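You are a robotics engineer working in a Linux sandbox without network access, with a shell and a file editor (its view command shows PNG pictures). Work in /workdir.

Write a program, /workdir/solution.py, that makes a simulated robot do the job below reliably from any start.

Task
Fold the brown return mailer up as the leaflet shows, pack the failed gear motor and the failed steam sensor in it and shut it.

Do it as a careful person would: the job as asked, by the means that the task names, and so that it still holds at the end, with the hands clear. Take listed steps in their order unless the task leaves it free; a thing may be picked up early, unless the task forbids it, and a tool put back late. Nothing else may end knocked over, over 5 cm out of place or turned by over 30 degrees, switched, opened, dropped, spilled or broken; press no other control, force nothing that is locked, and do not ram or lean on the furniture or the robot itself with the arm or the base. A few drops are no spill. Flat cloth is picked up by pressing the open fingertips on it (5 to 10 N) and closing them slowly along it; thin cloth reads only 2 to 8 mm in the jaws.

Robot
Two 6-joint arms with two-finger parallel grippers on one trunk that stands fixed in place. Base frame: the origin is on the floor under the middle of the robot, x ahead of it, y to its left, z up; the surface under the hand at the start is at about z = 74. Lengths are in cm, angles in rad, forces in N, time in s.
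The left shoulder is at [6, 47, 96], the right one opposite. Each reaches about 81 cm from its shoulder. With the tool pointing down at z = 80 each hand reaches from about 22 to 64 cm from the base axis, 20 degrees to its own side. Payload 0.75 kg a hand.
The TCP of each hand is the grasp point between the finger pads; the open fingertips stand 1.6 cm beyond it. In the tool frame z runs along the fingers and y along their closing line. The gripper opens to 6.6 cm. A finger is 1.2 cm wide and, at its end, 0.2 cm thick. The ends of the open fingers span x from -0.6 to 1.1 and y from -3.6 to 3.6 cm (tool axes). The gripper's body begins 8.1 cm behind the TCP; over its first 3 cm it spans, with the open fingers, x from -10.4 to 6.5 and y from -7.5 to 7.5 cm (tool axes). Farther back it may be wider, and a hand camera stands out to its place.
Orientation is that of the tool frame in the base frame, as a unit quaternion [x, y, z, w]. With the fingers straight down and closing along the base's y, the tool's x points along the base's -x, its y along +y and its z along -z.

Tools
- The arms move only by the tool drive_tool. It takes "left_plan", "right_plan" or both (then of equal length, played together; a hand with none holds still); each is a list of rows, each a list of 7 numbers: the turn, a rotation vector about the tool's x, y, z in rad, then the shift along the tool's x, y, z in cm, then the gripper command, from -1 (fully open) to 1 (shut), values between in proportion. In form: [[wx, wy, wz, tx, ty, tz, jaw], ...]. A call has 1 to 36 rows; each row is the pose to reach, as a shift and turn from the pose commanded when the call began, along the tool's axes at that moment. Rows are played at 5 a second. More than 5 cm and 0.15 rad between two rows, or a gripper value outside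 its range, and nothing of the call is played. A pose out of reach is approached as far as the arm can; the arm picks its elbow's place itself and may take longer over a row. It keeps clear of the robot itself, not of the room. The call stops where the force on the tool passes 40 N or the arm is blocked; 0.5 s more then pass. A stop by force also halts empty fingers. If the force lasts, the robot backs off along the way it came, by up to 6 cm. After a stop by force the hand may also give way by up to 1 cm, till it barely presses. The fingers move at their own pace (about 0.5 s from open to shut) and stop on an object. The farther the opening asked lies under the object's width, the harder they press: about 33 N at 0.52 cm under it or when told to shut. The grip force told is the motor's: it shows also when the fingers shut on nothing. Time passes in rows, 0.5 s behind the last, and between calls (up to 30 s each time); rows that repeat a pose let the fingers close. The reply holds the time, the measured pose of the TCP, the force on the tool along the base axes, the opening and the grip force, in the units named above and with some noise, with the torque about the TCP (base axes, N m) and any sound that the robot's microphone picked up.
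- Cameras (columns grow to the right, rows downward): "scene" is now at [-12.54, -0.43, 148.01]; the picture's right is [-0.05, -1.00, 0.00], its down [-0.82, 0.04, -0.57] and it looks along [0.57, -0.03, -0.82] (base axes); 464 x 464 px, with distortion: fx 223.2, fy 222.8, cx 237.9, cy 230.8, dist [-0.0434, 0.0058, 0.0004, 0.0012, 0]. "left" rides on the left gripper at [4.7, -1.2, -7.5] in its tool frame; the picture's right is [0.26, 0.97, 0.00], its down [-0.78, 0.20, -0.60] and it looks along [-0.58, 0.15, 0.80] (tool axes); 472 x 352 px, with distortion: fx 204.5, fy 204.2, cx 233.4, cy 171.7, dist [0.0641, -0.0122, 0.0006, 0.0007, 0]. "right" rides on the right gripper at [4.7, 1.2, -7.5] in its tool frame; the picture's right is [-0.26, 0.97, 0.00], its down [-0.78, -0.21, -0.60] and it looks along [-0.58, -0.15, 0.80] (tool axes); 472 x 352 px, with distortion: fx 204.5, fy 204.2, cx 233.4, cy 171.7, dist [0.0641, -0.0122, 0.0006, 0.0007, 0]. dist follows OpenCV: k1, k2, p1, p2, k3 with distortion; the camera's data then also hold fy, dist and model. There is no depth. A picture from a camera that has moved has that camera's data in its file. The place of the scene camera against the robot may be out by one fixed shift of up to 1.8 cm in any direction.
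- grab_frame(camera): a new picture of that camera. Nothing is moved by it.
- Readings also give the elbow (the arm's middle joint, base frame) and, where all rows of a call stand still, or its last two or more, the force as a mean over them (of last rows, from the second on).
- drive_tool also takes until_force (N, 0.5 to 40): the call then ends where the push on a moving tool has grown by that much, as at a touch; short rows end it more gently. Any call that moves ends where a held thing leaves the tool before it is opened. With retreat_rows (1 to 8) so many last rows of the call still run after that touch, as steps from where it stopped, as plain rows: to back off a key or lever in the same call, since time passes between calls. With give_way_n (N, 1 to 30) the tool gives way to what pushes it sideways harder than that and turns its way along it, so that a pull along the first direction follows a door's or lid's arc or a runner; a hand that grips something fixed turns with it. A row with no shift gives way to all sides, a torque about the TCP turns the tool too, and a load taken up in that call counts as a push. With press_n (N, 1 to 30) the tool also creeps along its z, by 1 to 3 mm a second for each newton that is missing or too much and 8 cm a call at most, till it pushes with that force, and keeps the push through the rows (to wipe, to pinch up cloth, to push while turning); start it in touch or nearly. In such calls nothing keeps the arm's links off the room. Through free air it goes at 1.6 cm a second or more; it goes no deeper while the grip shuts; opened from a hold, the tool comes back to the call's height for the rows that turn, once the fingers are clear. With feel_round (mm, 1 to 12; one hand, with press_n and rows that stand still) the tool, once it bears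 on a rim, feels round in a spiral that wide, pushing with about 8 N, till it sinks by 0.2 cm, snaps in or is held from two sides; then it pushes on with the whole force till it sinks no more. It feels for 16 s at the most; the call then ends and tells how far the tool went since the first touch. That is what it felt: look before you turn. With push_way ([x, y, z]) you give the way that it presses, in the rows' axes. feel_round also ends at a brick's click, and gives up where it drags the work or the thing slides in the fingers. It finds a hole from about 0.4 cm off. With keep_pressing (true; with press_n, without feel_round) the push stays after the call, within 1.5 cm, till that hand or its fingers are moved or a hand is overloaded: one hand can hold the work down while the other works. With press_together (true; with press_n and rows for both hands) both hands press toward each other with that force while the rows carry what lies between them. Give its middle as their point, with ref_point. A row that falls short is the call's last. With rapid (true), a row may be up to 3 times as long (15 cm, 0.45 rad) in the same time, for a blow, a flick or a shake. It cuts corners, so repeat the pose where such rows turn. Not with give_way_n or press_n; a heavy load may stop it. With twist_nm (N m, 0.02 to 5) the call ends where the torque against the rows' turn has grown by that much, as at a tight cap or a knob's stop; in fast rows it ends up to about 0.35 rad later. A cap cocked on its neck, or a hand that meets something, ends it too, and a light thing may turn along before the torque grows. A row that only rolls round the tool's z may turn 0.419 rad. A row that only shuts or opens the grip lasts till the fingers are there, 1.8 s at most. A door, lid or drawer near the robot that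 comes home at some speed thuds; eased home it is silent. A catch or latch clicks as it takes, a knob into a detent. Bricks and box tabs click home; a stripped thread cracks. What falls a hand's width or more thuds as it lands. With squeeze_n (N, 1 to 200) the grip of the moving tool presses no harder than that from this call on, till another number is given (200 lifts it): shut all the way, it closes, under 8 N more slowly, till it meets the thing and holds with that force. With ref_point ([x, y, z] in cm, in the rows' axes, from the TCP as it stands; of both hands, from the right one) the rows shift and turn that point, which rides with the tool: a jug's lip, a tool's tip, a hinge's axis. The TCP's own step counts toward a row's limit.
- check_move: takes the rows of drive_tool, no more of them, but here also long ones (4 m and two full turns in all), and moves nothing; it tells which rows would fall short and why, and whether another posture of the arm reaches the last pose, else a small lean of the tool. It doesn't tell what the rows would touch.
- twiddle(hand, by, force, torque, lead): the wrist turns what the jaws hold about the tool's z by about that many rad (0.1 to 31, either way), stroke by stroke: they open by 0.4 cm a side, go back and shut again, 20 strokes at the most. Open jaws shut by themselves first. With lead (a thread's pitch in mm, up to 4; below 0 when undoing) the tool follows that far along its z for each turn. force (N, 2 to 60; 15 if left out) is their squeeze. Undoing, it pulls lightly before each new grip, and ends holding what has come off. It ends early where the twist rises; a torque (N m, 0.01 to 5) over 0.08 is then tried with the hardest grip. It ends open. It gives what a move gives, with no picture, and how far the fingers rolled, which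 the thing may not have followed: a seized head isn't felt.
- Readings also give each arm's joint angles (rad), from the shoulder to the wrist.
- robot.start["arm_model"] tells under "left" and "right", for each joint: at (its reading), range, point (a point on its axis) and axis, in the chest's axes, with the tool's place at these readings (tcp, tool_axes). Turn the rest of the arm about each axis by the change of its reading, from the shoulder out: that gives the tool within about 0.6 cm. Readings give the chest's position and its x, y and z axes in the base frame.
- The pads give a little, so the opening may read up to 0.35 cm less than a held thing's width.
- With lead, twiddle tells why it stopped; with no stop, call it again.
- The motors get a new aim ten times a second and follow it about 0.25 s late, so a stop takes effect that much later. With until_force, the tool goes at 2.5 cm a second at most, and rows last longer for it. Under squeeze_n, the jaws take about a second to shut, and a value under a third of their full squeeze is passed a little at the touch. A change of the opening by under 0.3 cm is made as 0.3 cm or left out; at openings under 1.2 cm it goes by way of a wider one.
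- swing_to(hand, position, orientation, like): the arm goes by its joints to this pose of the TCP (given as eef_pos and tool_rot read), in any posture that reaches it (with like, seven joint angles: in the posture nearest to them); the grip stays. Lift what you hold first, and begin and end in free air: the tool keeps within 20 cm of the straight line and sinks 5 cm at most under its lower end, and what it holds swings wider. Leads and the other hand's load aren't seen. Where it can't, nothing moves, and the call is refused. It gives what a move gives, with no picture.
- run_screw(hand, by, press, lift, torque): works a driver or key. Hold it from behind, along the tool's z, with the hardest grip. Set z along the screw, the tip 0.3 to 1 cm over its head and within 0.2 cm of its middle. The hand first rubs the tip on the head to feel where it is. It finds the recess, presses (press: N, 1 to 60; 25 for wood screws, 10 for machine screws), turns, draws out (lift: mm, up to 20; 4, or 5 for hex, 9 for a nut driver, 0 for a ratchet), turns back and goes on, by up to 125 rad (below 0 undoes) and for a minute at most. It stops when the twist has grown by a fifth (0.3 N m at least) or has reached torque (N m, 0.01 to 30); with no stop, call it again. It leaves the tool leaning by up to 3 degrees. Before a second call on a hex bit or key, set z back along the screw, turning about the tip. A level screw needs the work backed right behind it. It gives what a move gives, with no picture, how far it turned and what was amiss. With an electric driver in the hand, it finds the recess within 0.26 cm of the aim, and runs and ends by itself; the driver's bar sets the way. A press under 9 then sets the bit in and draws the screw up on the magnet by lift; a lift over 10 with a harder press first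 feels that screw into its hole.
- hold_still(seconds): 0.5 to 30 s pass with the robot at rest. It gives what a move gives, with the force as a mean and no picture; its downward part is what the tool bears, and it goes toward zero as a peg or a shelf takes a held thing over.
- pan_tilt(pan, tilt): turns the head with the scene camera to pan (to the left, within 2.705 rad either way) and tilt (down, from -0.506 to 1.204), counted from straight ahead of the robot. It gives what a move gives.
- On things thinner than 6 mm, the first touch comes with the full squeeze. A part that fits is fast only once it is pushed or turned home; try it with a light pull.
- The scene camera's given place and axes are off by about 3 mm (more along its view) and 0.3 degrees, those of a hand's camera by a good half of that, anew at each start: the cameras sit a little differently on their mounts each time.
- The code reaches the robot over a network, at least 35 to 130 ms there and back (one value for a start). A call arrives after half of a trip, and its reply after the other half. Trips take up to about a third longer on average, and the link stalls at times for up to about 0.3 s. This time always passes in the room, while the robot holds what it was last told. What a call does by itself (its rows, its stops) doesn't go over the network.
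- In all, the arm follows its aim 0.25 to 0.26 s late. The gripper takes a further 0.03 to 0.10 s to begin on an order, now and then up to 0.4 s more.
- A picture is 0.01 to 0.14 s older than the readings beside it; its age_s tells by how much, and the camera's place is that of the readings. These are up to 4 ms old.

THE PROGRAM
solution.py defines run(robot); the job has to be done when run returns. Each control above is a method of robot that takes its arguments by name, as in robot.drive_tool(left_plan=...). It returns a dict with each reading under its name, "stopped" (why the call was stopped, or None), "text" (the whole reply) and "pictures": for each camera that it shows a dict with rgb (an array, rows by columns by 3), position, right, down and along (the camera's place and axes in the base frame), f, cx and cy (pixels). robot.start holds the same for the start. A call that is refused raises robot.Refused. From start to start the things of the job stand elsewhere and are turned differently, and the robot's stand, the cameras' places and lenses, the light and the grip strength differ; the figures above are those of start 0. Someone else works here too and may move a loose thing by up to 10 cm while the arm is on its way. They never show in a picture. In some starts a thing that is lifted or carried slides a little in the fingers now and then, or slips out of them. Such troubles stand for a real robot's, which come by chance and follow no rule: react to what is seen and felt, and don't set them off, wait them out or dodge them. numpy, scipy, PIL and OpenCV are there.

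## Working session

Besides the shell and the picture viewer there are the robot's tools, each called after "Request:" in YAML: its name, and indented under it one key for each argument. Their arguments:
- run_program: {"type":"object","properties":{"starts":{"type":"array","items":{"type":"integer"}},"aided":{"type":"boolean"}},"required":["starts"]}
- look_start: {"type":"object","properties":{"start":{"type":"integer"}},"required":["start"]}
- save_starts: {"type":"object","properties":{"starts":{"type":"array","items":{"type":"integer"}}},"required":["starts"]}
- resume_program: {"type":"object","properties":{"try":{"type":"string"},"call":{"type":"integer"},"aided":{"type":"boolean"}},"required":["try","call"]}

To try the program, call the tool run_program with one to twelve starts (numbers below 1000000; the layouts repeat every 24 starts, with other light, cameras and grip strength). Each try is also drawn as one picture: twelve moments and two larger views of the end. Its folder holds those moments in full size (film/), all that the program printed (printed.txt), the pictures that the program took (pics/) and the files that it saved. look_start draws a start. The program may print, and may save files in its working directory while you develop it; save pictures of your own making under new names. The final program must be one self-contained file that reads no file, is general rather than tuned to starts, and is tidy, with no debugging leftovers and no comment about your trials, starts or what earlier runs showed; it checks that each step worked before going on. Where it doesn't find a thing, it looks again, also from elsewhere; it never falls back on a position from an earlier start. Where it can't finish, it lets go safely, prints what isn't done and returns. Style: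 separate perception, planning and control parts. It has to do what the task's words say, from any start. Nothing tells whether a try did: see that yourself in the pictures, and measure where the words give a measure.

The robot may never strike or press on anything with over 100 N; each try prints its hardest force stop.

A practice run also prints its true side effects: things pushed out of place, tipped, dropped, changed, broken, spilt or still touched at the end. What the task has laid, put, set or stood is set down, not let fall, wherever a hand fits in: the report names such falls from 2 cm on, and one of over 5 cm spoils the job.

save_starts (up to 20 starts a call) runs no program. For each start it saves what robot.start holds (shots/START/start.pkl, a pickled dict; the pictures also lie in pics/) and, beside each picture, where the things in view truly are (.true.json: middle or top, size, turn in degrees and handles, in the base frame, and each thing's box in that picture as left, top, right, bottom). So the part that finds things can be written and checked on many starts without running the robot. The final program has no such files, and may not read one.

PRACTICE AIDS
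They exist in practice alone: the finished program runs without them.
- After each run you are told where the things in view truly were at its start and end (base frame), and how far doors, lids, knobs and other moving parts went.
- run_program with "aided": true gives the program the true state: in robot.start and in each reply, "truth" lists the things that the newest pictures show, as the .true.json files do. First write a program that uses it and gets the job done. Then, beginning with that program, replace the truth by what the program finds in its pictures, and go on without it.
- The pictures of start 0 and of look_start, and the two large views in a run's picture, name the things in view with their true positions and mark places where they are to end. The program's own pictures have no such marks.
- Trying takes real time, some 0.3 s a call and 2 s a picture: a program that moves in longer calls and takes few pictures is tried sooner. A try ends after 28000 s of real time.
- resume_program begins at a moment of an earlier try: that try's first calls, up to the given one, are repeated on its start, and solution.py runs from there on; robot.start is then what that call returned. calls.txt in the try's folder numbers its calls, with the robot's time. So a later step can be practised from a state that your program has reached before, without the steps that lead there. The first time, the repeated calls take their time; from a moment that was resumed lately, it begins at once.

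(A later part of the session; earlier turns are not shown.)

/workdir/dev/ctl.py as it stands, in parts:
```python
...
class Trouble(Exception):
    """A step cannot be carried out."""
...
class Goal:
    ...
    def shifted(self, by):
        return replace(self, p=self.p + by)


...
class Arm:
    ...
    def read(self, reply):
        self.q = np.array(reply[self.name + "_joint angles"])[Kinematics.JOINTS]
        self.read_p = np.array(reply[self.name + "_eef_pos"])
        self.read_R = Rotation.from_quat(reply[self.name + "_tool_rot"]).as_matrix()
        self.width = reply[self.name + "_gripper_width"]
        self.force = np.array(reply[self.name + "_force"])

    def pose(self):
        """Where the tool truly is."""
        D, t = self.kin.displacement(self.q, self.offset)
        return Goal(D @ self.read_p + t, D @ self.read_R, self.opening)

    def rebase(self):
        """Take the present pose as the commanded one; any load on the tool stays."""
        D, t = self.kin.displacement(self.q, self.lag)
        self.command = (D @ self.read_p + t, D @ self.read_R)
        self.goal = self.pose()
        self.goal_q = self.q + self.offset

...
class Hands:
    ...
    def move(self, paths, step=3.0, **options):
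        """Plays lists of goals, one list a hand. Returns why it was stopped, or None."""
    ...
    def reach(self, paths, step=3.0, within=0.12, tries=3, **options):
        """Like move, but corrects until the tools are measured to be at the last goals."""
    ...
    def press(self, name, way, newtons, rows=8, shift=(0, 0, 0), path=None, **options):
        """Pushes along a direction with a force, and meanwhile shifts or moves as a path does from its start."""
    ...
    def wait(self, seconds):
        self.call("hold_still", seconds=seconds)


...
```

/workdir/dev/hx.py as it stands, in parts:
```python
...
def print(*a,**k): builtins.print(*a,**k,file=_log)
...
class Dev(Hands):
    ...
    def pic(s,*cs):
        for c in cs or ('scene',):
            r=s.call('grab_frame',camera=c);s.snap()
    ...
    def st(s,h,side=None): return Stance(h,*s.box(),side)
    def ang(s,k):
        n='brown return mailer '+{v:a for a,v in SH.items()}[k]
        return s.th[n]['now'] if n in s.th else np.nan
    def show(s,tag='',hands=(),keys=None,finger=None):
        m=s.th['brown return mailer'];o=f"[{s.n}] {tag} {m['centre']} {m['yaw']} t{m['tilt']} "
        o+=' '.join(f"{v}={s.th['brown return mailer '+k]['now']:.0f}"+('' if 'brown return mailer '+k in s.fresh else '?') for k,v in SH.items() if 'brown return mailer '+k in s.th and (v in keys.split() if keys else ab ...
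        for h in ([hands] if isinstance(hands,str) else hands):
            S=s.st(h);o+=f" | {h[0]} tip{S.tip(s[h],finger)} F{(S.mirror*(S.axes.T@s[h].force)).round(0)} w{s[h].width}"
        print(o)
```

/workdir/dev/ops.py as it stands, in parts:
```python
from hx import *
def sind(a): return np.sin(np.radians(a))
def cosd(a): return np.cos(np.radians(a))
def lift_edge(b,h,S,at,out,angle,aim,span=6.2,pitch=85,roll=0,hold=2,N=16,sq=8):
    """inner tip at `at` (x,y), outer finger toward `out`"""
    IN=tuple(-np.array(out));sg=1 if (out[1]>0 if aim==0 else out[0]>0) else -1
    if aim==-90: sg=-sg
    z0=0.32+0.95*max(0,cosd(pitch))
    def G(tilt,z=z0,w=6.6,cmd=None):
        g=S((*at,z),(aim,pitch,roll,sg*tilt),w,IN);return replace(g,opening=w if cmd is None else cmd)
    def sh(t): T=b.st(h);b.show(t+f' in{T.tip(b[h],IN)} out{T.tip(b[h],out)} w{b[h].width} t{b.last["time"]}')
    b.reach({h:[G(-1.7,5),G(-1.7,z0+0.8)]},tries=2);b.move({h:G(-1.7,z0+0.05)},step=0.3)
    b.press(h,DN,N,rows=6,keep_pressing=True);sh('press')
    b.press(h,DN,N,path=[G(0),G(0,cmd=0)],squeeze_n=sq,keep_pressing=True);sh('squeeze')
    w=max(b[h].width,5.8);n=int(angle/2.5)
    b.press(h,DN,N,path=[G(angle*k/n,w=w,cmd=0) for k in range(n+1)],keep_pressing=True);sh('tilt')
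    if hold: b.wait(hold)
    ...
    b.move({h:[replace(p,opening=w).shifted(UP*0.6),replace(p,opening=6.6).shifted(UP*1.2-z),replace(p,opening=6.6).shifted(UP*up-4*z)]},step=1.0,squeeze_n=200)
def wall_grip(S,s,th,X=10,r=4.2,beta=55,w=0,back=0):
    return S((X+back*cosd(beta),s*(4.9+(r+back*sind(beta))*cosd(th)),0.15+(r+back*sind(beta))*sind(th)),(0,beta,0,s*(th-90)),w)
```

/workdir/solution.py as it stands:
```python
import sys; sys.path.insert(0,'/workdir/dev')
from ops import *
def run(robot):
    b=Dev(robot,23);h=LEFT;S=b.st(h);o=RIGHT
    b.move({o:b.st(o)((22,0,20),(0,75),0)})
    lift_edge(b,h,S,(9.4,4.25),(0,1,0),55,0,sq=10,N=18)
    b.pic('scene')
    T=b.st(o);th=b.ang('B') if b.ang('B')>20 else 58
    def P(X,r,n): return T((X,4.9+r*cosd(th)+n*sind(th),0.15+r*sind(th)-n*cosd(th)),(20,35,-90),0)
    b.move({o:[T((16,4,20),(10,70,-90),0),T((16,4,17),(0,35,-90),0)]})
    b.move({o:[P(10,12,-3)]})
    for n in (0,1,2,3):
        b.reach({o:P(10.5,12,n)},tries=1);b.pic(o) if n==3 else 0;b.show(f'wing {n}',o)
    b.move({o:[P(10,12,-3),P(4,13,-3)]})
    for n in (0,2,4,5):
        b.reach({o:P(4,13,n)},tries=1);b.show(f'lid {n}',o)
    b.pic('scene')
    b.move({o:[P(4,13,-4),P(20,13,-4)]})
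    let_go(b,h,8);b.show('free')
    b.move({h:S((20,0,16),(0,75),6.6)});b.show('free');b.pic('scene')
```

View /workdir/tmp/a.png

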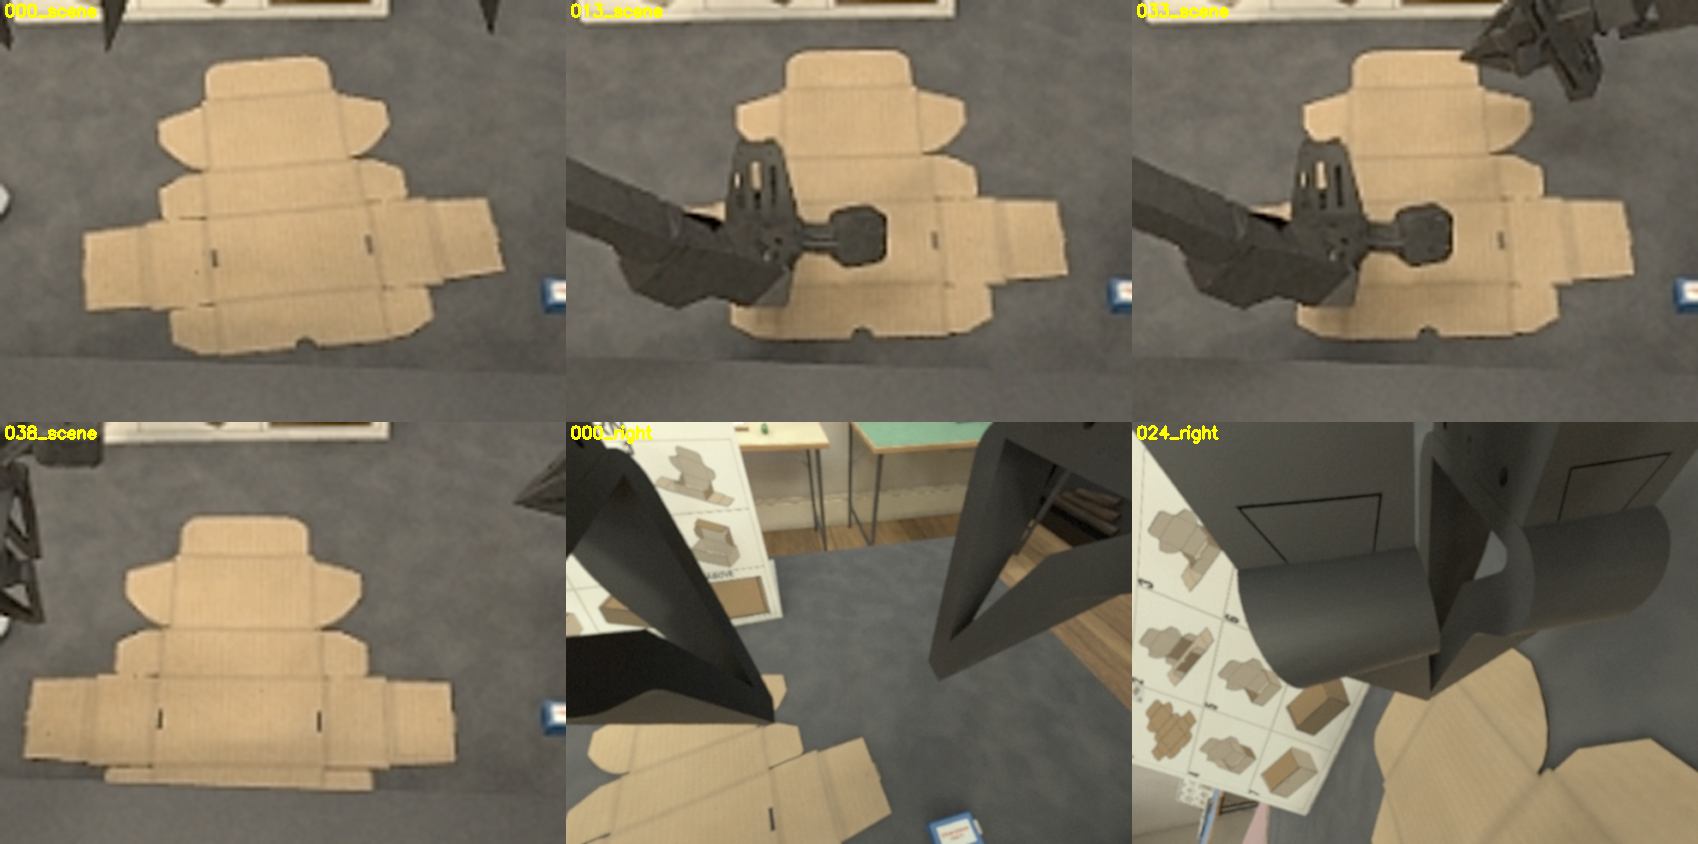

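```bash
cd /workdir/dev; python - <<'E'
s=open('ops.py').read()
a=s.index('def lift_edge');b=s.index('def wall_grip')
s=s[:a]+'''def lift_edge(b,h,at,out,angle,aim,pitch=85,roll=0,hold=2,N=16,sq=8,step=0.23):
    """inner tip at `at` (x,y), outer finger toward `out`"""
    IN=tuple(-np.array(out));sg=1 if (out[1]>0 if aim==0 else out[0]>0) else -1
    if aim==-90: sg=-sg
    z0=0.32+0.95*max(0,cosd(pitch))
    def G(tilt,z=z0,w=6.6,cmd=None):
        g=S((*at,z),(aim,pitch,roll,sg*tilt),w,IN);return replace(g,opening=w if cmd is None else cmd)
    def sh(t): T=b.st(h);b.show(t+f' in{T.tip(b[h],IN)} out{T.tip(b[h],out)} w{b[h].width} t{b.last["time"]}')
    for attempt in range(3):
        S=b.st(h)
        b.reach({h:[G(-2,4),G(-2,z0+0.8)]},tries=2);b.move({h:G(-2,z0+0.05)},step=0.3)
        b.press(h,DN,N,rows=6,keep_pressing=True);sh('press')
        for i in range(3):
            e=step-(S.tip(b[h],IN)[2]-S.tip(b[h],out)[2])
            if abs(e)<0.03:break
            b.press(h,DN,N,path=[G(0)]+[G(-np.degrees(e/6.6))]*2,keep_pressing=True);sh('level')
        b.press(h,DN,N,path=[G(0),G(0,cmd=0)],squeeze_n=sq,keep_pressing=True);sh('squeeze')
        w=max(b[h].width,0 if not hx.DRY else 6.1)
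        b.press(h,DN,N,path=[G(10*k/5,w=w,cmd=0) for k in range(6)],keep_pressing=True);sh('tilt')
        if hx.DRY or b[h].width>w-0.4:break
        let_go(b,h)
    else: raise Trouble('no lift')
    n=int(angle/2.5)
    b.press(h,DN,N,path=[G(10+(angle-10)*k/n,w=w,cmd=0) for k in range(n+1)],keep_pressing=True);sh('tilt')
    if hold: b.wait(hold)
def let_go(b,h,up=3,w=6.6):
    b[h].rebase();p=b[h].pose();z=p.R[:,2];w0=b[h].width;rise=abs(p.R[2,1])*(w-w0)/2
    b.move({h:[replace(p,opening=max(w0,0 if not hx.DRY else 6.1)).shifted(UP*(0.8+rise)),replace(p,opening=w).shifted(UP*(1.2+rise)-z),replace(p,opening=w).shifted(UP*(up+rise)-4*z)]},step=1.0,squeeze_n=200)
'''+s[b:]
s=s.replace('from hx import *','from hx import *\nimport hx')
open('ops.py','w').write(s)
E
sed -i 's/lift_edge(b,h,S,/lift_edge(b,h,/' ../solution.py; python dry.py 23 2>&1| grep -v '^\[\|^    [a-z]'
```

```text
time 38.99999999999999
```

Request:
run_program:
  starts: [23]
  aided: true

```text
start 23: the program crashed; ended at 54 s after 26 calls; force stops 0; side effects: none; picture: runs/034_start23/film.png
truly, at the start (base frame, cm): brown return mailer middle [35.1, -1.9, 74.1], turned -82.0 degrees; failed gear motor middle [39.5, 29.3, 74.9], turned -104.0 degrees; brown return mailer inside top [35.5, -1.9, 74.3], turned -82.0 degrees; failed steam sensor middle [30.6, -28.9, 74.9], turned -89.0 degrees; brown return mailer right inner wall middle [37.6, -19.4, 74.1], turned to -0.0 degrees (shut 90.0, open 0.0); brown return mailer right wall top middle [37.2, -16.2, 74.1], turned to -0.0 degrees (shut 90.0, open 0.0); brown return mailer right outer wall middle [36.7, -13.0, 74.1], turned to -0.0 degrees (shut 90.0, open 0.0); brown return mailer right front ear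 middle [29.0, -13.0, 74.1], turned to -0.0 degrees (shut 90.0, open 0.0); brown return mailer right back ear middle [44.1, -10.8, 74.1], turned to 0.0 degrees (shut 90.0, open 0.0); brown return mailer left inner wall middle [32.6, 15.5, 74.1], turned to -0.0 degrees (shut 90.0, open 0.0); brown return mailer left wall top middle [33.0, 12.4, 74.1], turned to -0.0 degrees (shut 90.0, open 0.0); brown return mailer left outer wall middle [33.5, 9.2, 74.1], turned to -0.0 degrees (shut 90.0, open 0.0); brown return mailer left front ear middle [26.1, 7.0, 74.1], turned to -0.0 degrees (shut 90.0, open 0.0); brown return mailer left back ear middle [41.2, 9.2, 74.1], turned to 0.0 degrees (shut 90.0, open 0.0); brown return mailer right lid wing middle [51.7, -8.9, 74.1], turned to 0.0 degrees (shut 90.0, open 0.0); brown return mailer front wall middle [27.4, -3.0, 74.1], turned to 0.0 degrees (shut 90.0, open 0.0)
truly, at the end (base frame, cm): brown return mailer middle [35.4, -2.1, 74.2], turned -81.0 degrees; failed gear motor middle [39.5, 29.3, 74.9], turned -104.0 degrees; brown return mailer inside top [35.8, -2.0, 74.3], turned -81.0 degrees; failed steam sensor middle [30.6, -28.9, 74.9], turned -89.0 degrees; brown return mailer left back ear middle [41.5, 9.1, 74.2], turned to 0.7 degrees (shut 90.0, open 0.0); brown return mailer left outer wall middle [33.7, 9.1, 74.1], turned to -0.0 degrees (shut 90.0, open 0.0); brown return mailer left wall top middle [33.3, 12.3, 74.2], turned to 1.0 degrees (shut 90.0, open 0.0); brown return mailer left lid wing middle [49.3, 9.4, 74.2], turned to 0.1 degrees (shut 90.0, open 0.0); brown return mailer left inner wall middle [32.8, 15.4, 74.2], turned to -0.0 degrees (shut 90.0, open 0.0); brown return mailer back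 wall middle [43.1, -0.9, 74.2], turned to 0.0 degrees (shut 90.0, open 0.0); brown return mailer lid middle [50.7, 0.2, 74.2], turned to 0.0 degrees (shut 90.0, open 0.0); brown return mailer left front ear middle [26.3, 6.8, 74.2], turned to 0.1 degrees (shut 90.0, open 0.0); brown return mailer front wall middle [27.7, -3.2, 74.2], turned to 0.2 degrees (shut 90.0, open 0.0); brown return mailer tuck flap middle [57.9, 1.3, 74.2], turned to -0.0 degrees (shut 90.0, open 0.0); brown return mailer right back ear middle [44.5, -10.9, 74.2], turned to 0.0 degrees (shut 90.0, open 0.0); brown return mailer right inner wall middle [38.0, -19.5, 74.2], turned to 0.0 degrees (shut 90.0, open 0.0)
truly, parts that move: brown return mailer right inner wall turns from 90 (shut) to 0 (open) degrees: -0 at the start, -0 to -0 on the way, 0 at the end; brown return mailer right wall top turns from 90 (shut) to 0 (open) degrees: -0 at the start, -0 to -0 on the way, -0 at the end; brown return mailer right outer wall turns from 90 (shut) to 0 (open) degrees: -0 at the start, -0 to -0 on the way, -0 at the end; brown return mailer right front ear turns from 90 (shut) to 0 (open) degrees: -0 at the start, -0 to -0 on the way, -0 at the end; brown return mailer right back ear turns from 90 (shut) to 0 (open) degrees: 0 at the start, 0 to 0 on the way, 0 at the end; brown return mailer left inner wall turns from 90 (shut) to 0 (open) degrees: -0 at the start, -0 to -0 on the way, -0 at the end; brown return mailer left wall top turns from 90 (shut) to 0 (open) degrees: -0 at the start, -0 to 1 on the way, 1 at the end; brown return mailer left outer wall turns from 90 (shut) to 0 (open) degrees: -0 at the start, -0 to 0.1 on the way, -0 at the end
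Traceback (most recent call last):
  File "solution.py", line 6, in run
    lift_edge(b,h,(9.4,4.25),(0,1,0),55,0,sq=10,N=18)
    ~~~~~~~~~^^^^^^^^^^^^^^^^^^^^^^^^^^^^^^^^^^^^^^^^
  File "/workdir/dev/ops.py", line 26, in lift_edge
    else: raise Trouble('no lift')
          ^^^^^^^^^^^^^^^^^^^^^^^^
ctl.Trouble: no lift
```

```bash
/workdir/dev/lg; cd /workdir/dev; python mont.py 034 3 1.0 scene right
```

```text
/workdir/runs/034_start23
[6] press in[9.2  4.47 0.46] out[ 9.15 11.06  0.28] w6.59 t11.4 [35.1, -1.9, 74.2] -82.0 t0 
[7] level in[9.2  4.47 0.47] out[ 9.16 11.05  0.26] w6.59 t12.5 [35.1, -1.9, 74.2] -82.0 t0 
[8] squeeze in[9.24 4.54 0.47] out[ 9.21 10.41  0.21] w5.88 t18.1 [35.2, -2.0, 74.2] -82.0 t0 
[9] tilt in[9.14 4.55 0.45] out[9.05 9.06 1.04] w4.55 t20.3 [35.3, -2.0, 74.2] -82.0 t0 lbe=1
[15] press in[9.48 4.19 0.42] out[ 9.43 10.78  0.18] w6.59 t28.3 [35.2, -1.9, 74.2] -82.0 t0 lbe=1
[16] squeeze in[9.5  4.22 0.45] out[ 9.49 10.31  0.22] w6.1 t33.9 [35.4, -2.0, 74.2] -82.0 t0 lbe=1
[17] tilt in[9.43 4.28 0.45] out[9.32 9.34 1.13] w5.11 t36.0 [35.4, -2.0, 74.2] -82.0 t0 
[22] press in[8.81 4.52 0.44] out[ 8.74 11.11  0.27] w6.59 t43.3 [35.3, -2.0, 74.2] -81.0 t0 
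[23] level in[8.81 4.52 0.46] out[ 8.72 11.1   0.24] w6.59 t44.3 [35.3, -2.0, 74.2] -81.0 t0 
[24] squeeze in[8.81 4.45 0.45] out[ 8.81 10.4   0.2 ] w5.96 t49.9 [35.3, -2.0, 74.2] -82.0 t0 
[25] tilt in[8.85 4.47 0.44] out[8.81 8.91 1.03] w4.48 t52.2 [35.5, -2.2, 74.2] -82.0 t0 
```

```bash
cd /workdir/dev; cat > /workdir/solution.py <<'E'
import sys; sys.path.insert(0,'/workdir/dev')
from ops import *
def run(robot):
    b=Dev(robot,23);h=LEFT;S=b.st(h);IN=(0,-1,0);out=(0,1,0)
    def G(tilt): return replace(S((9.4,4.25,0.4),(0,85,0,tilt),6.0,IN),opening=0)
    for i in range(7):
        b.press(h,DN,18,path=[G(0),G(1.2)],keep_pressing=True)
        print(b.n,S.tip(b[h],IN),S.tip(b[h],out),b[h].width,b.last[h+'_grip_force'],[(k,b.ang(k)) for k in('B','lbe','lw','L','lo','rbe')])
        if i in(0,2,4):b.pic(h)
E
cat /workdir/runs/034_start23/calls.txt | head -12 | cut -c1-150
```

```text
1 3.6 s drive_tool
2 6.8 s drive_tool
3 7.6 s drive_tool
4 8.4 s drive_tool
5 9.7 s drive_tool
6 11.4 s drive_tool
7 12.5 s drive_tool
8 18.1 s drive_tool
9 20.3 s drive_tool
10 22.5 s drive_tool
11 23.7 s drive_tool
12 24.5 s drive_tool
```

Request:
resume_program:
  try: "034_start23"
  call: 8
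  aided: true

```text
start 23: the program crashed; ended at 18 s after 0 calls; force stops 0; side effects: wr box left back ear is still touched; wr box left side is still touched; picture: runs/035_start23/film.png
truly, at the start (base frame, cm): brown return mailer middle [35.1, -1.9, 74.1], turned -82.0 degrees; failed gear motor middle [39.5, 29.3, 74.9], turned -104.0 degrees; brown return mailer inside top [35.5, -1.9, 74.3], turned -82.0 degrees; failed steam sensor middle [30.6, -28.9, 74.9], turned -89.0 degrees; brown return mailer right inner wall middle [37.6, -19.4, 74.1], turned to -0.0 degrees (shut 90.0, open 0.0); brown return mailer right wall top middle [37.2, -16.2, 74.1], turned to -0.0 degrees (shut 90.0, open 0.0); brown return mailer right outer wall middle [36.7, -13.0, 74.1], turned to -0.0 degrees (shut 90.0, open 0.0); brown return mailer right front ear middle [29.0, -13.0, 74.1], turned to -0.0 degrees (shut 90.0, open 0.0); brown return mailer right back ear middle [44.1, -10.8, 74.1], turned to 0.0 degrees (shut 90.0, open 0.0); brown return mailer left inner wall middle [32.6, 15.5, 74.1], turned to -0.0 degrees (shut 90.0, open 0.0); brown return mailer left wall top middle [33.0, 12.4, 74.1], turned to -0.0 degrees (shut 90.0, open 0.0); brown return mailer left outer wall middle [33.5, 9.2, 74.1], turned to -0.0 degrees (shut 90.0, open 0.0); brown return mailer left front ear middle [26.1, 7.0, 74.1], turned to -0.0 degrees (shut 90.0, open 0.0); brown return mailer left back ear middle [41.2, 9.2, 74.1], turned to 0.0 degrees (shut 90.0, open 0.0); brown return mailer right lid wing middle [51.7, -8.9, 74.1], turned to 0.0 degrees (shut 90.0, open 0.0); brown return mailer front wall middle [27.4, -3.0, 74.1], turned to 0.0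 degrees (shut 90.0, open 0.0)
truly, at the end (base frame, cm): brown return mailer middle [35.2, -2.0, 74.2], turned -82.0 degrees; failed gear motor middle [39.5, 29.3, 74.9], turned -104.0 degrees; brown return mailer inside top [35.6, -1.9, 74.3], turned -82.0 degrees; failed steam sensor middle [30.6, -28.9, 74.9], turned -89.0 degrees; brown return mailer left back ear middle [41.4, 9.1, 74.2], turned to 0.1 degrees (shut 90.0, open 0.0); brown return mailer left outer wall middle [33.6, 9.2, 74.1], turned to -0.0 degrees (shut 90.0, open 0.0); brown return mailer left lid wing middle [49.2, 9.4, 74.2], turned to 0.0 degrees (shut 90.0, open 0.0); brown return mailer left wall top middle [33.2, 12.4, 74.1], turned to 0.4 degrees (shut 90.0, open 0.0); brown return mailer back wall middle [43.0, -0.9, 74.2], turned to 0.0 degrees (shut 90.0, open 0.0); brown return mailer left inner wall middle [32.7, 15.5, 74.2], turned to -0.0 degrees (shut 90.0, open 0.0); brown return mailer lid middle [50.5, 0.2, 74.2], turned to 0.0 degrees (shut 90.0, open 0.0); brown return mailer left front ear middle [26.2, 7.0, 74.2], turned to 0.1 degrees (shut 90.0, open 0.0); brown return mailer tuck flap middle [57.7, 1.2, 74.2], turned to -0.0 degrees (shut 90.0, open 0.0); brown return mailer front wall middle [27.5, -3.0, 74.2], turned to -0.0 degrees (shut 90.0, open 0.0); brown return mailer right back ear middle [44.2, -10.9, 74.2], turned to -0.0 degrees (shut 90.0, open 0.0); brown return mailer right lid wing middle [51.8, -9.0, 74.2], turned to -0.0 degrees (shut 90.0, open 0.0)
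truly, parts that move: brown return mailer right inner wall turns from 90 (shut) to 0 (open) degrees: -0 at the start, -0 to -0 on the way, -0 at the end; brown return mailer right wall top turns from 90 (shut) to 0 (open) degrees: -0 at the start, -0 to -0 on the way, -0 at the end; brown return mailer right outer wall turns from 90 (shut) to 0 (open) degrees: -0 at the start, -0 to -0 on the way, -0 at the end; brown return mailer right front ear turns from 90 (shut) to 0 (open) degrees: -0 at the start, -0 to -0 on the way, -0 at the end; brown return mailer right back ear turns from 90 (shut) to 0 (open) degrees: 0 at the start, 0 to 0 on the way, -0 at the end; brown return mailer left inner wall turns from 90 (shut) to 0 (open) degrees: -0 at the start, -0 to -0 on the way, -0 at the end; brown return mailer left wall top turns from 90 (shut) to 0 (open) degrees: -0 at the start, -0 to 0.4 on the way, 0.4 at the end; brown return mailer left outer wall turns from 90 (shut) to 0 (open) degrees: -0 at the start, -0 to -0 on the way, -0 at the end
Traceback (most recent call last):
  File "solution.py", line 4, in run
    b=Dev(robot,23);h=LEFT;S=b.st(h);IN=(0,-1,0);out=(0,1,0)
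  File "/workdir/dev/hx.py", line 17, in __init__
    s.arms,s.n,s.th,s.mem=pickle.load(open(f,'rb'))[key(robot.start)]
                          ~~~~~~~~~~~~~~~~~~~~~~~~~^^^^^^^^^^^^^^^^^^
KeyError: (18.1, (41.34, 8.45, 75.67), (37.93, -24.39, 95.33))
```

```bash
/workdir/dev/lg; cd /workdir/dev; python mont.py 035 3 1.3 left
```

```text
/workdir/runs/035_start23Traceback (most recent call last):
  File "/workdir/dev/mont.py", line 21, in <module>
    cv2.imwrite('/workdir/tmp/a.png',mont(ims,cols))
                                     ~~~~^^^^^^^^^^
  File "/workdir/dev/mont.py", line 4, in mont
    h=max(i.shape[0] for i in ims);w=max(i.shape[1] for i in ims)
ValueError: max() iterable argument is empty
```

View /workdir/tmp/a.png

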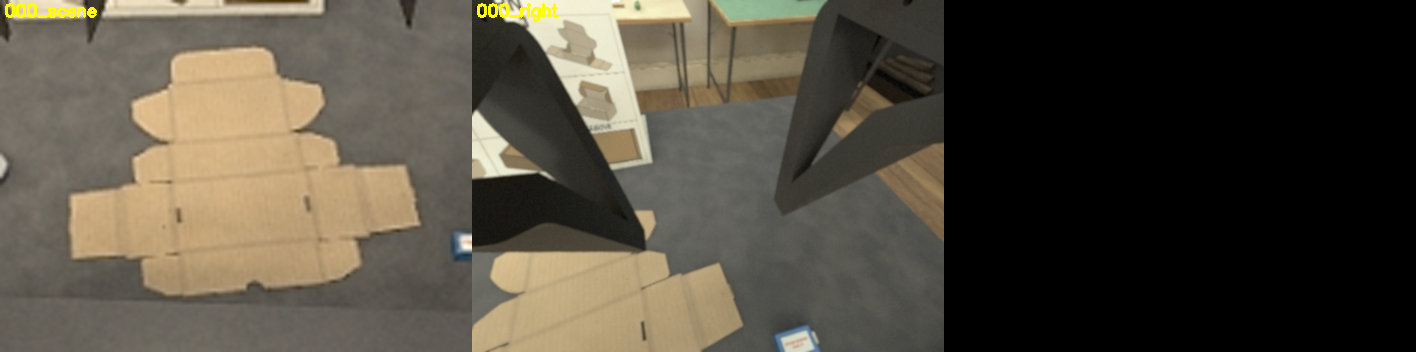

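```bash
cd /workdir; ls; ls dev; cat dev/ctl.py
```

```text
dev
pics
runs
shots
solution.py
start0
tmp
__pycache__
ctl.py
dry.py
fit0.py
fit1.py
fit2.py
hx.py
ik.py
lg
lib.py
mont.py
ops.py
rect.py
sn.py
from dataclasses import dataclass, replace

import numpy as np
from scipy.spatial.transform import Rotation

LEFT, RIGHT = "left", "right"
SIDE = {LEFT: -1, RIGHT: 1}
OTHER = {LEFT: RIGHT, RIGHT: LEFT}
FULL_OPENING = 6.6
TIP_AHEAD = 1.6
UP = np.array([0.0, 0.0, 1.0])


class Trouble(Exception):
    """A step cannot be carried out."""


def vec(*values):
    return np.array(values, float)


def unit(v):
    return np.asarray(v, float) / np.linalg.norm(v)


def turn(axis, degrees):
    return Rotation.from_rotvec(unit(axis) * np.radians(degrees)).as_matrix()


def rotvec(matrix):
    return Rotation.from_matrix(matrix).as_rotvec()


def from_rotvec(v):
    angle = np.linalg.norm(v)
    if angle < 1e-12:
        return np.eye(3)
    x, y, z = v / angle
    k = np.array([[0, -z, y], [z, 0, -x], [-y, x, 0]])
    return np.eye(3) + np.sin(angle) * k + (1 - np.cos(angle)) * k @ k


@dataclass
class Goal:
    """A pose of the TCP in the base frame, and the opening of the jaws."""
    p: np.ndarray
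    R: np.ndarray
    opening: float

    def shifted(self, by):
        return replace(self, p=self.p + by)


class Kinematics:
    """The six moving joints of one arm."""
    JOINTS = [0, 1, 3, 4, 5, 6]

    def __init__(self, model, chest):
        self.home = np.array(model["at"])[self.JOINTS]
        self.range = np.array(model["range"])[self.JOINTS]
        self.points = np.array(model["point"])[self.JOINTS] + chest
        self.axes = np.array([unit(model["axis"][j]) for j in self.JOINTS])
        self.tcp = np.array(model["tcp"]) + chest
        self.tool = Rotation.from_matrix(np.array(model["tool_axes"]).T).as_matrix()

    def chain(self, q):
        """The pose of the TCP and its Jacobian."""
        R, t, points, axes = np.eye(3), np.zeros(3), [], []
        for point, axis, angle in zip(self.points, self.axes, q - self.home):
            points.append(R @ point + t)
            axes.append(R @ axis)
            R = R @ from_rotvec(axis * angle)
            t = points[-1] - R @ point
        p = R @ self.tcp + t
        return p, R @ self.tool, np.vstack([np.cross(axes, p - points).T, np.transpose(axes)])

    def solve(self, p, R, q):
        """Joint angles near q for a pose, and by how much they miss it."""
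        weight = vec(1, 1, 1, 20, 20, 20)
        for _ in range(60):
            p0, R0, J = self.chain(q)
            miss = weight * np.r_[p - p0, rotvec(R @ R0.T)]
            if np.linalg.norm(miss) < 0.01:
                break
            J = weight[:, None] * J
            step = np.linalg.solve(J.T @ J + 0.5 * np.eye(6), J.T @ miss)
            q = np.clip(q + step * min(1, 0.3 / np.abs(step).max()), *self.range.T)
        return q, np.linalg.norm(miss)

    def displacement(self, q, change):
        """The rigid motion (turn, shift) of the tool when the joints change."""
        (p0, R0, _), (p1, R1, _) = self.chain(q), self.chain(q + change)
        D = R1 @ R0.T
        return D, p1 - D @ p0


class Arm:
    """One arm: its readings, its calibration, and what it was last told."""
    FRICTION_LAG = vec(1.5, 11, 7.5, 2, 4, 1) * 1e-3

    def __init__(self, name, start):
        self.name = name
        self.kin = Kinematics(start["arm_model"][name], np.round(start["chest position"], 1))
        self.offset = np.zeros(6)
        self.mount = np.zeros(6)
        self.read(start)
        self.opening = self.width
        self.lag = np.zeros(6)
        self.rebase()

    def read(self, reply):
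        self.q = np.array(reply[self.name + "_joint angles"])[Kinematics.JOINTS]
        self.read_p = np.array(reply[self.name + "_eef_pos"])
        self.read_R = Rotation.from_quat(reply[self.name + "_tool_rot"]).as_matrix()
        self.width = reply[self.name + "_gripper_width"]
        self.force = np.array(reply[self.name + "_force"])

    def pose(self):
        """Where the tool truly is."""
        D, t = self.kin.displacement(self.q, self.offset)
        return Goal(D @ self.read_p + t, D @ self.read_R, self.opening)

    def rebase(self):
        """Take the present pose as the commanded one; any load on the tool stays."""
        D, t = self.kin.displacement(self.q, self.lag)
        self.command = (D @ self.read_p + t, D @ self.read_R)
        self.goal = self.pose()
        self.goal_q = self.q + self.offset

    def command_for(self, goal):
        """The pose to command so that the tool truly comes to rest at the goal."""
        q, miss = self.kin.solve(goal.p, goal.R, self.goal_q)
        if miss > 0.5:
            raise Trouble(f"the {self.name} hand cannot reach {goal.p.round(1)}")
        self.lag = np.clip(self.lag + 3 * (q - self.goal_q), -self.FRICTION_LAG, self.FRICTION_LAG)
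        self.goal, self.goal_q = goal, q
        D, t = self.kin.displacement(q, self.lag - self.offset)
        return D @ goal.p + t, D @ goal.R


def jaw_command(opening):
    return float(np.clip(1 - 2 * opening / FULL_OPENING, -1, 1))


def between(a, b, share):
    return Goal(a.p + (b.p - a.p) * share, a.R @ from_rotvec(rotvec(a.R.T @ b.R) * share), b.opening)


class Hands:
    """Moves the two tools through true poses."""

    def __init__(self, robot):
        self.robot = robot
        self.arms = {name: Arm(name, robot.start) for name in SIDE}

    def __getitem__(self, name):
        return self.arms[name]

    def call(self, tool, **arguments):
        reply = getattr(self.robot, tool)(**arguments)
        for arm in self.arms.values():
            if arm.name + "_eef_pos" in reply:
                arm.read(reply)
            if reply.get("stopped") or any(key.startswith(arm.name + " hand out of reach") for key in reply):
                arm.lag = np.zeros(6)
                arm.rebase()
        return reply

    def move(self, paths, step=3.0, **options):
        """Plays lists of goals, one list a hand. Returns why it was stopped, or None."""
        paths = {name: [path] if isinstance(path, Goal) else path for name, path in paths.items()}
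        rows = {name: [] for name in paths}
        for i in range(max(map(len, paths.values()))):
            legs = {name: (self[name].goal, path[min(i, len(path) - 1)]) for name, path in paths.items()}
            count = int(max(max(np.linalg.norm(b.p - a.p) / step, np.linalg.norm(rotvec(a.R.T @ b.R)) / 0.12)
                            for a, b in legs.values())) + 1
            for name, (a, b) in legs.items():
                rows[name] += [(*self[name].command_for(between(a, b, k / count)), b.opening)
                               for k in range(1, count + 1)]
        for first in range(0, len(rows[name]), 36):
            plans = {}
            for name in paths:
                arm, part = self[name], rows[name][first:first + 36]
                p0, R0 = arm.command
                plans[name + "_plan"] = [[*map(float, rotvec(R0.T @ R)), *map(float, R0.T @ (p - p0)),
                                          jaw_command(opening)] for p, R, opening in part]
                arm.command, arm.opening = part[-1][:2], part[-1][2]
            stopped = self.call("drive_tool", **plans, **options)["stopped"]
            if stopped:
                return stopped
        return None

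    def reach(self, paths, step=3.0, within=0.12, tries=3, **options):
        """Like move, but corrects until the tools are measured to be at the last goals."""
        paths = {name: [path] if isinstance(path, Goal) else path for name, path in paths.items()}
        for _ in range(1 + tries):
            for name in paths:
                self[name].rebase()
            stopped = self.move(paths, step, **options)
            paths = {name: path[-1:] for name, path in paths.items() if self.miss(name, path[-1]) > within}
            if stopped or not paths:
                break
        return stopped

    def miss(self, name, goal):
        pose = self[name].pose()
        return max(np.linalg.norm(pose.p - goal.p), 4 * np.linalg.norm(rotvec(pose.R.T @ goal.R)))

    def press(self, name, way, newtons, rows=8, shift=(0, 0, 0), path=None, **options):
        """Pushes along a direction with a force, and meanwhile shifts or moves as a path does from its start."""
        arm = self[name]
        here, q = arm.pose(), arm.q
        path = path or [here.shifted(np.asarray(shift) * k / rows) for k in range(rows + 1)]
        plan = [[*map(float, rotvec(here.R.T @ goal.R @ path[0].R.T @ here.R)),
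                 *map(float, here.R.T @ (goal.p - path[0].p)), jaw_command(goal.opening)] for goal in path[1:]]
        arm.opening = path[-1].opening
        reply = self.call("drive_tool", **{name + "_plan": plan}, push_way=list(map(float, here.R.T @ unit(way))),
                          press_n=newtons, **options)
        arm.lag = np.clip(arm.lag + 3 * (arm.q - q), -arm.FRICTION_LAG, arm.FRICTION_LAG)
        arm.rebase()
        return reply["stopped"]

    def wait(self, seconds):
        self.call("hold_still", seconds=seconds)


def attitude(aim, pitch, roll, bank):
    """Tool axes: aim from +X towards +Y, pitch below level, roll about the fingers, bank about the aim."""
    return turn(UP, aim) @ turn([1, 0, 0], bank) @ turn([0, 1, 0], 90 + pitch) @ turn(UP, roll)


class Stance:
    """Poses of one hand in the frame of the box. With side -1, X is mirrored.

    The attitude is always given as seen by the hand: aim 0 points across to the other arm's side,
    aim 90 points from the front of the box to its back.
    """

    def __init__(self, hand, origin, axes, side=None):
        self.hand, self.origin, self.axes = hand, origin, axes
        self.mirror = vec(SIDE[hand] if side is None else side, 1, 1)

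    def way(self, *v):
        return self.axes @ (self.mirror * v)

    def orientation(self, aim, pitch, roll=0, bank=0):
        if self.hand == RIGHT:
            aim, roll, bank = 180 - aim, -roll, -bank
        return self.axes @ attitude(aim, pitch, roll, bank)

    def tip_offset(self, R, opening, finger):
        """From the TCP to the fingertip that lies farthest along `finger` (None: between the tips)."""
        sign = 0 if finger is None else np.sign(R[:, 1] @ self.way(*finger))
        return R @ vec(0, sign * opening / 2, TIP_AHEAD)

    def __call__(self, tip, pose, opening=0.0, finger=None):
        R = self.orientation(*pose)
        return Goal(self.origin + self.way(*tip) - self.tip_offset(R, opening, finger), R, opening)

    def tip(self, arm, finger=None):
        pose = arm.pose()
        return self.mirror * (self.axes.T @ (pose.p + self.tip_offset(pose.R, arm.width, finger) - self.origin))
```

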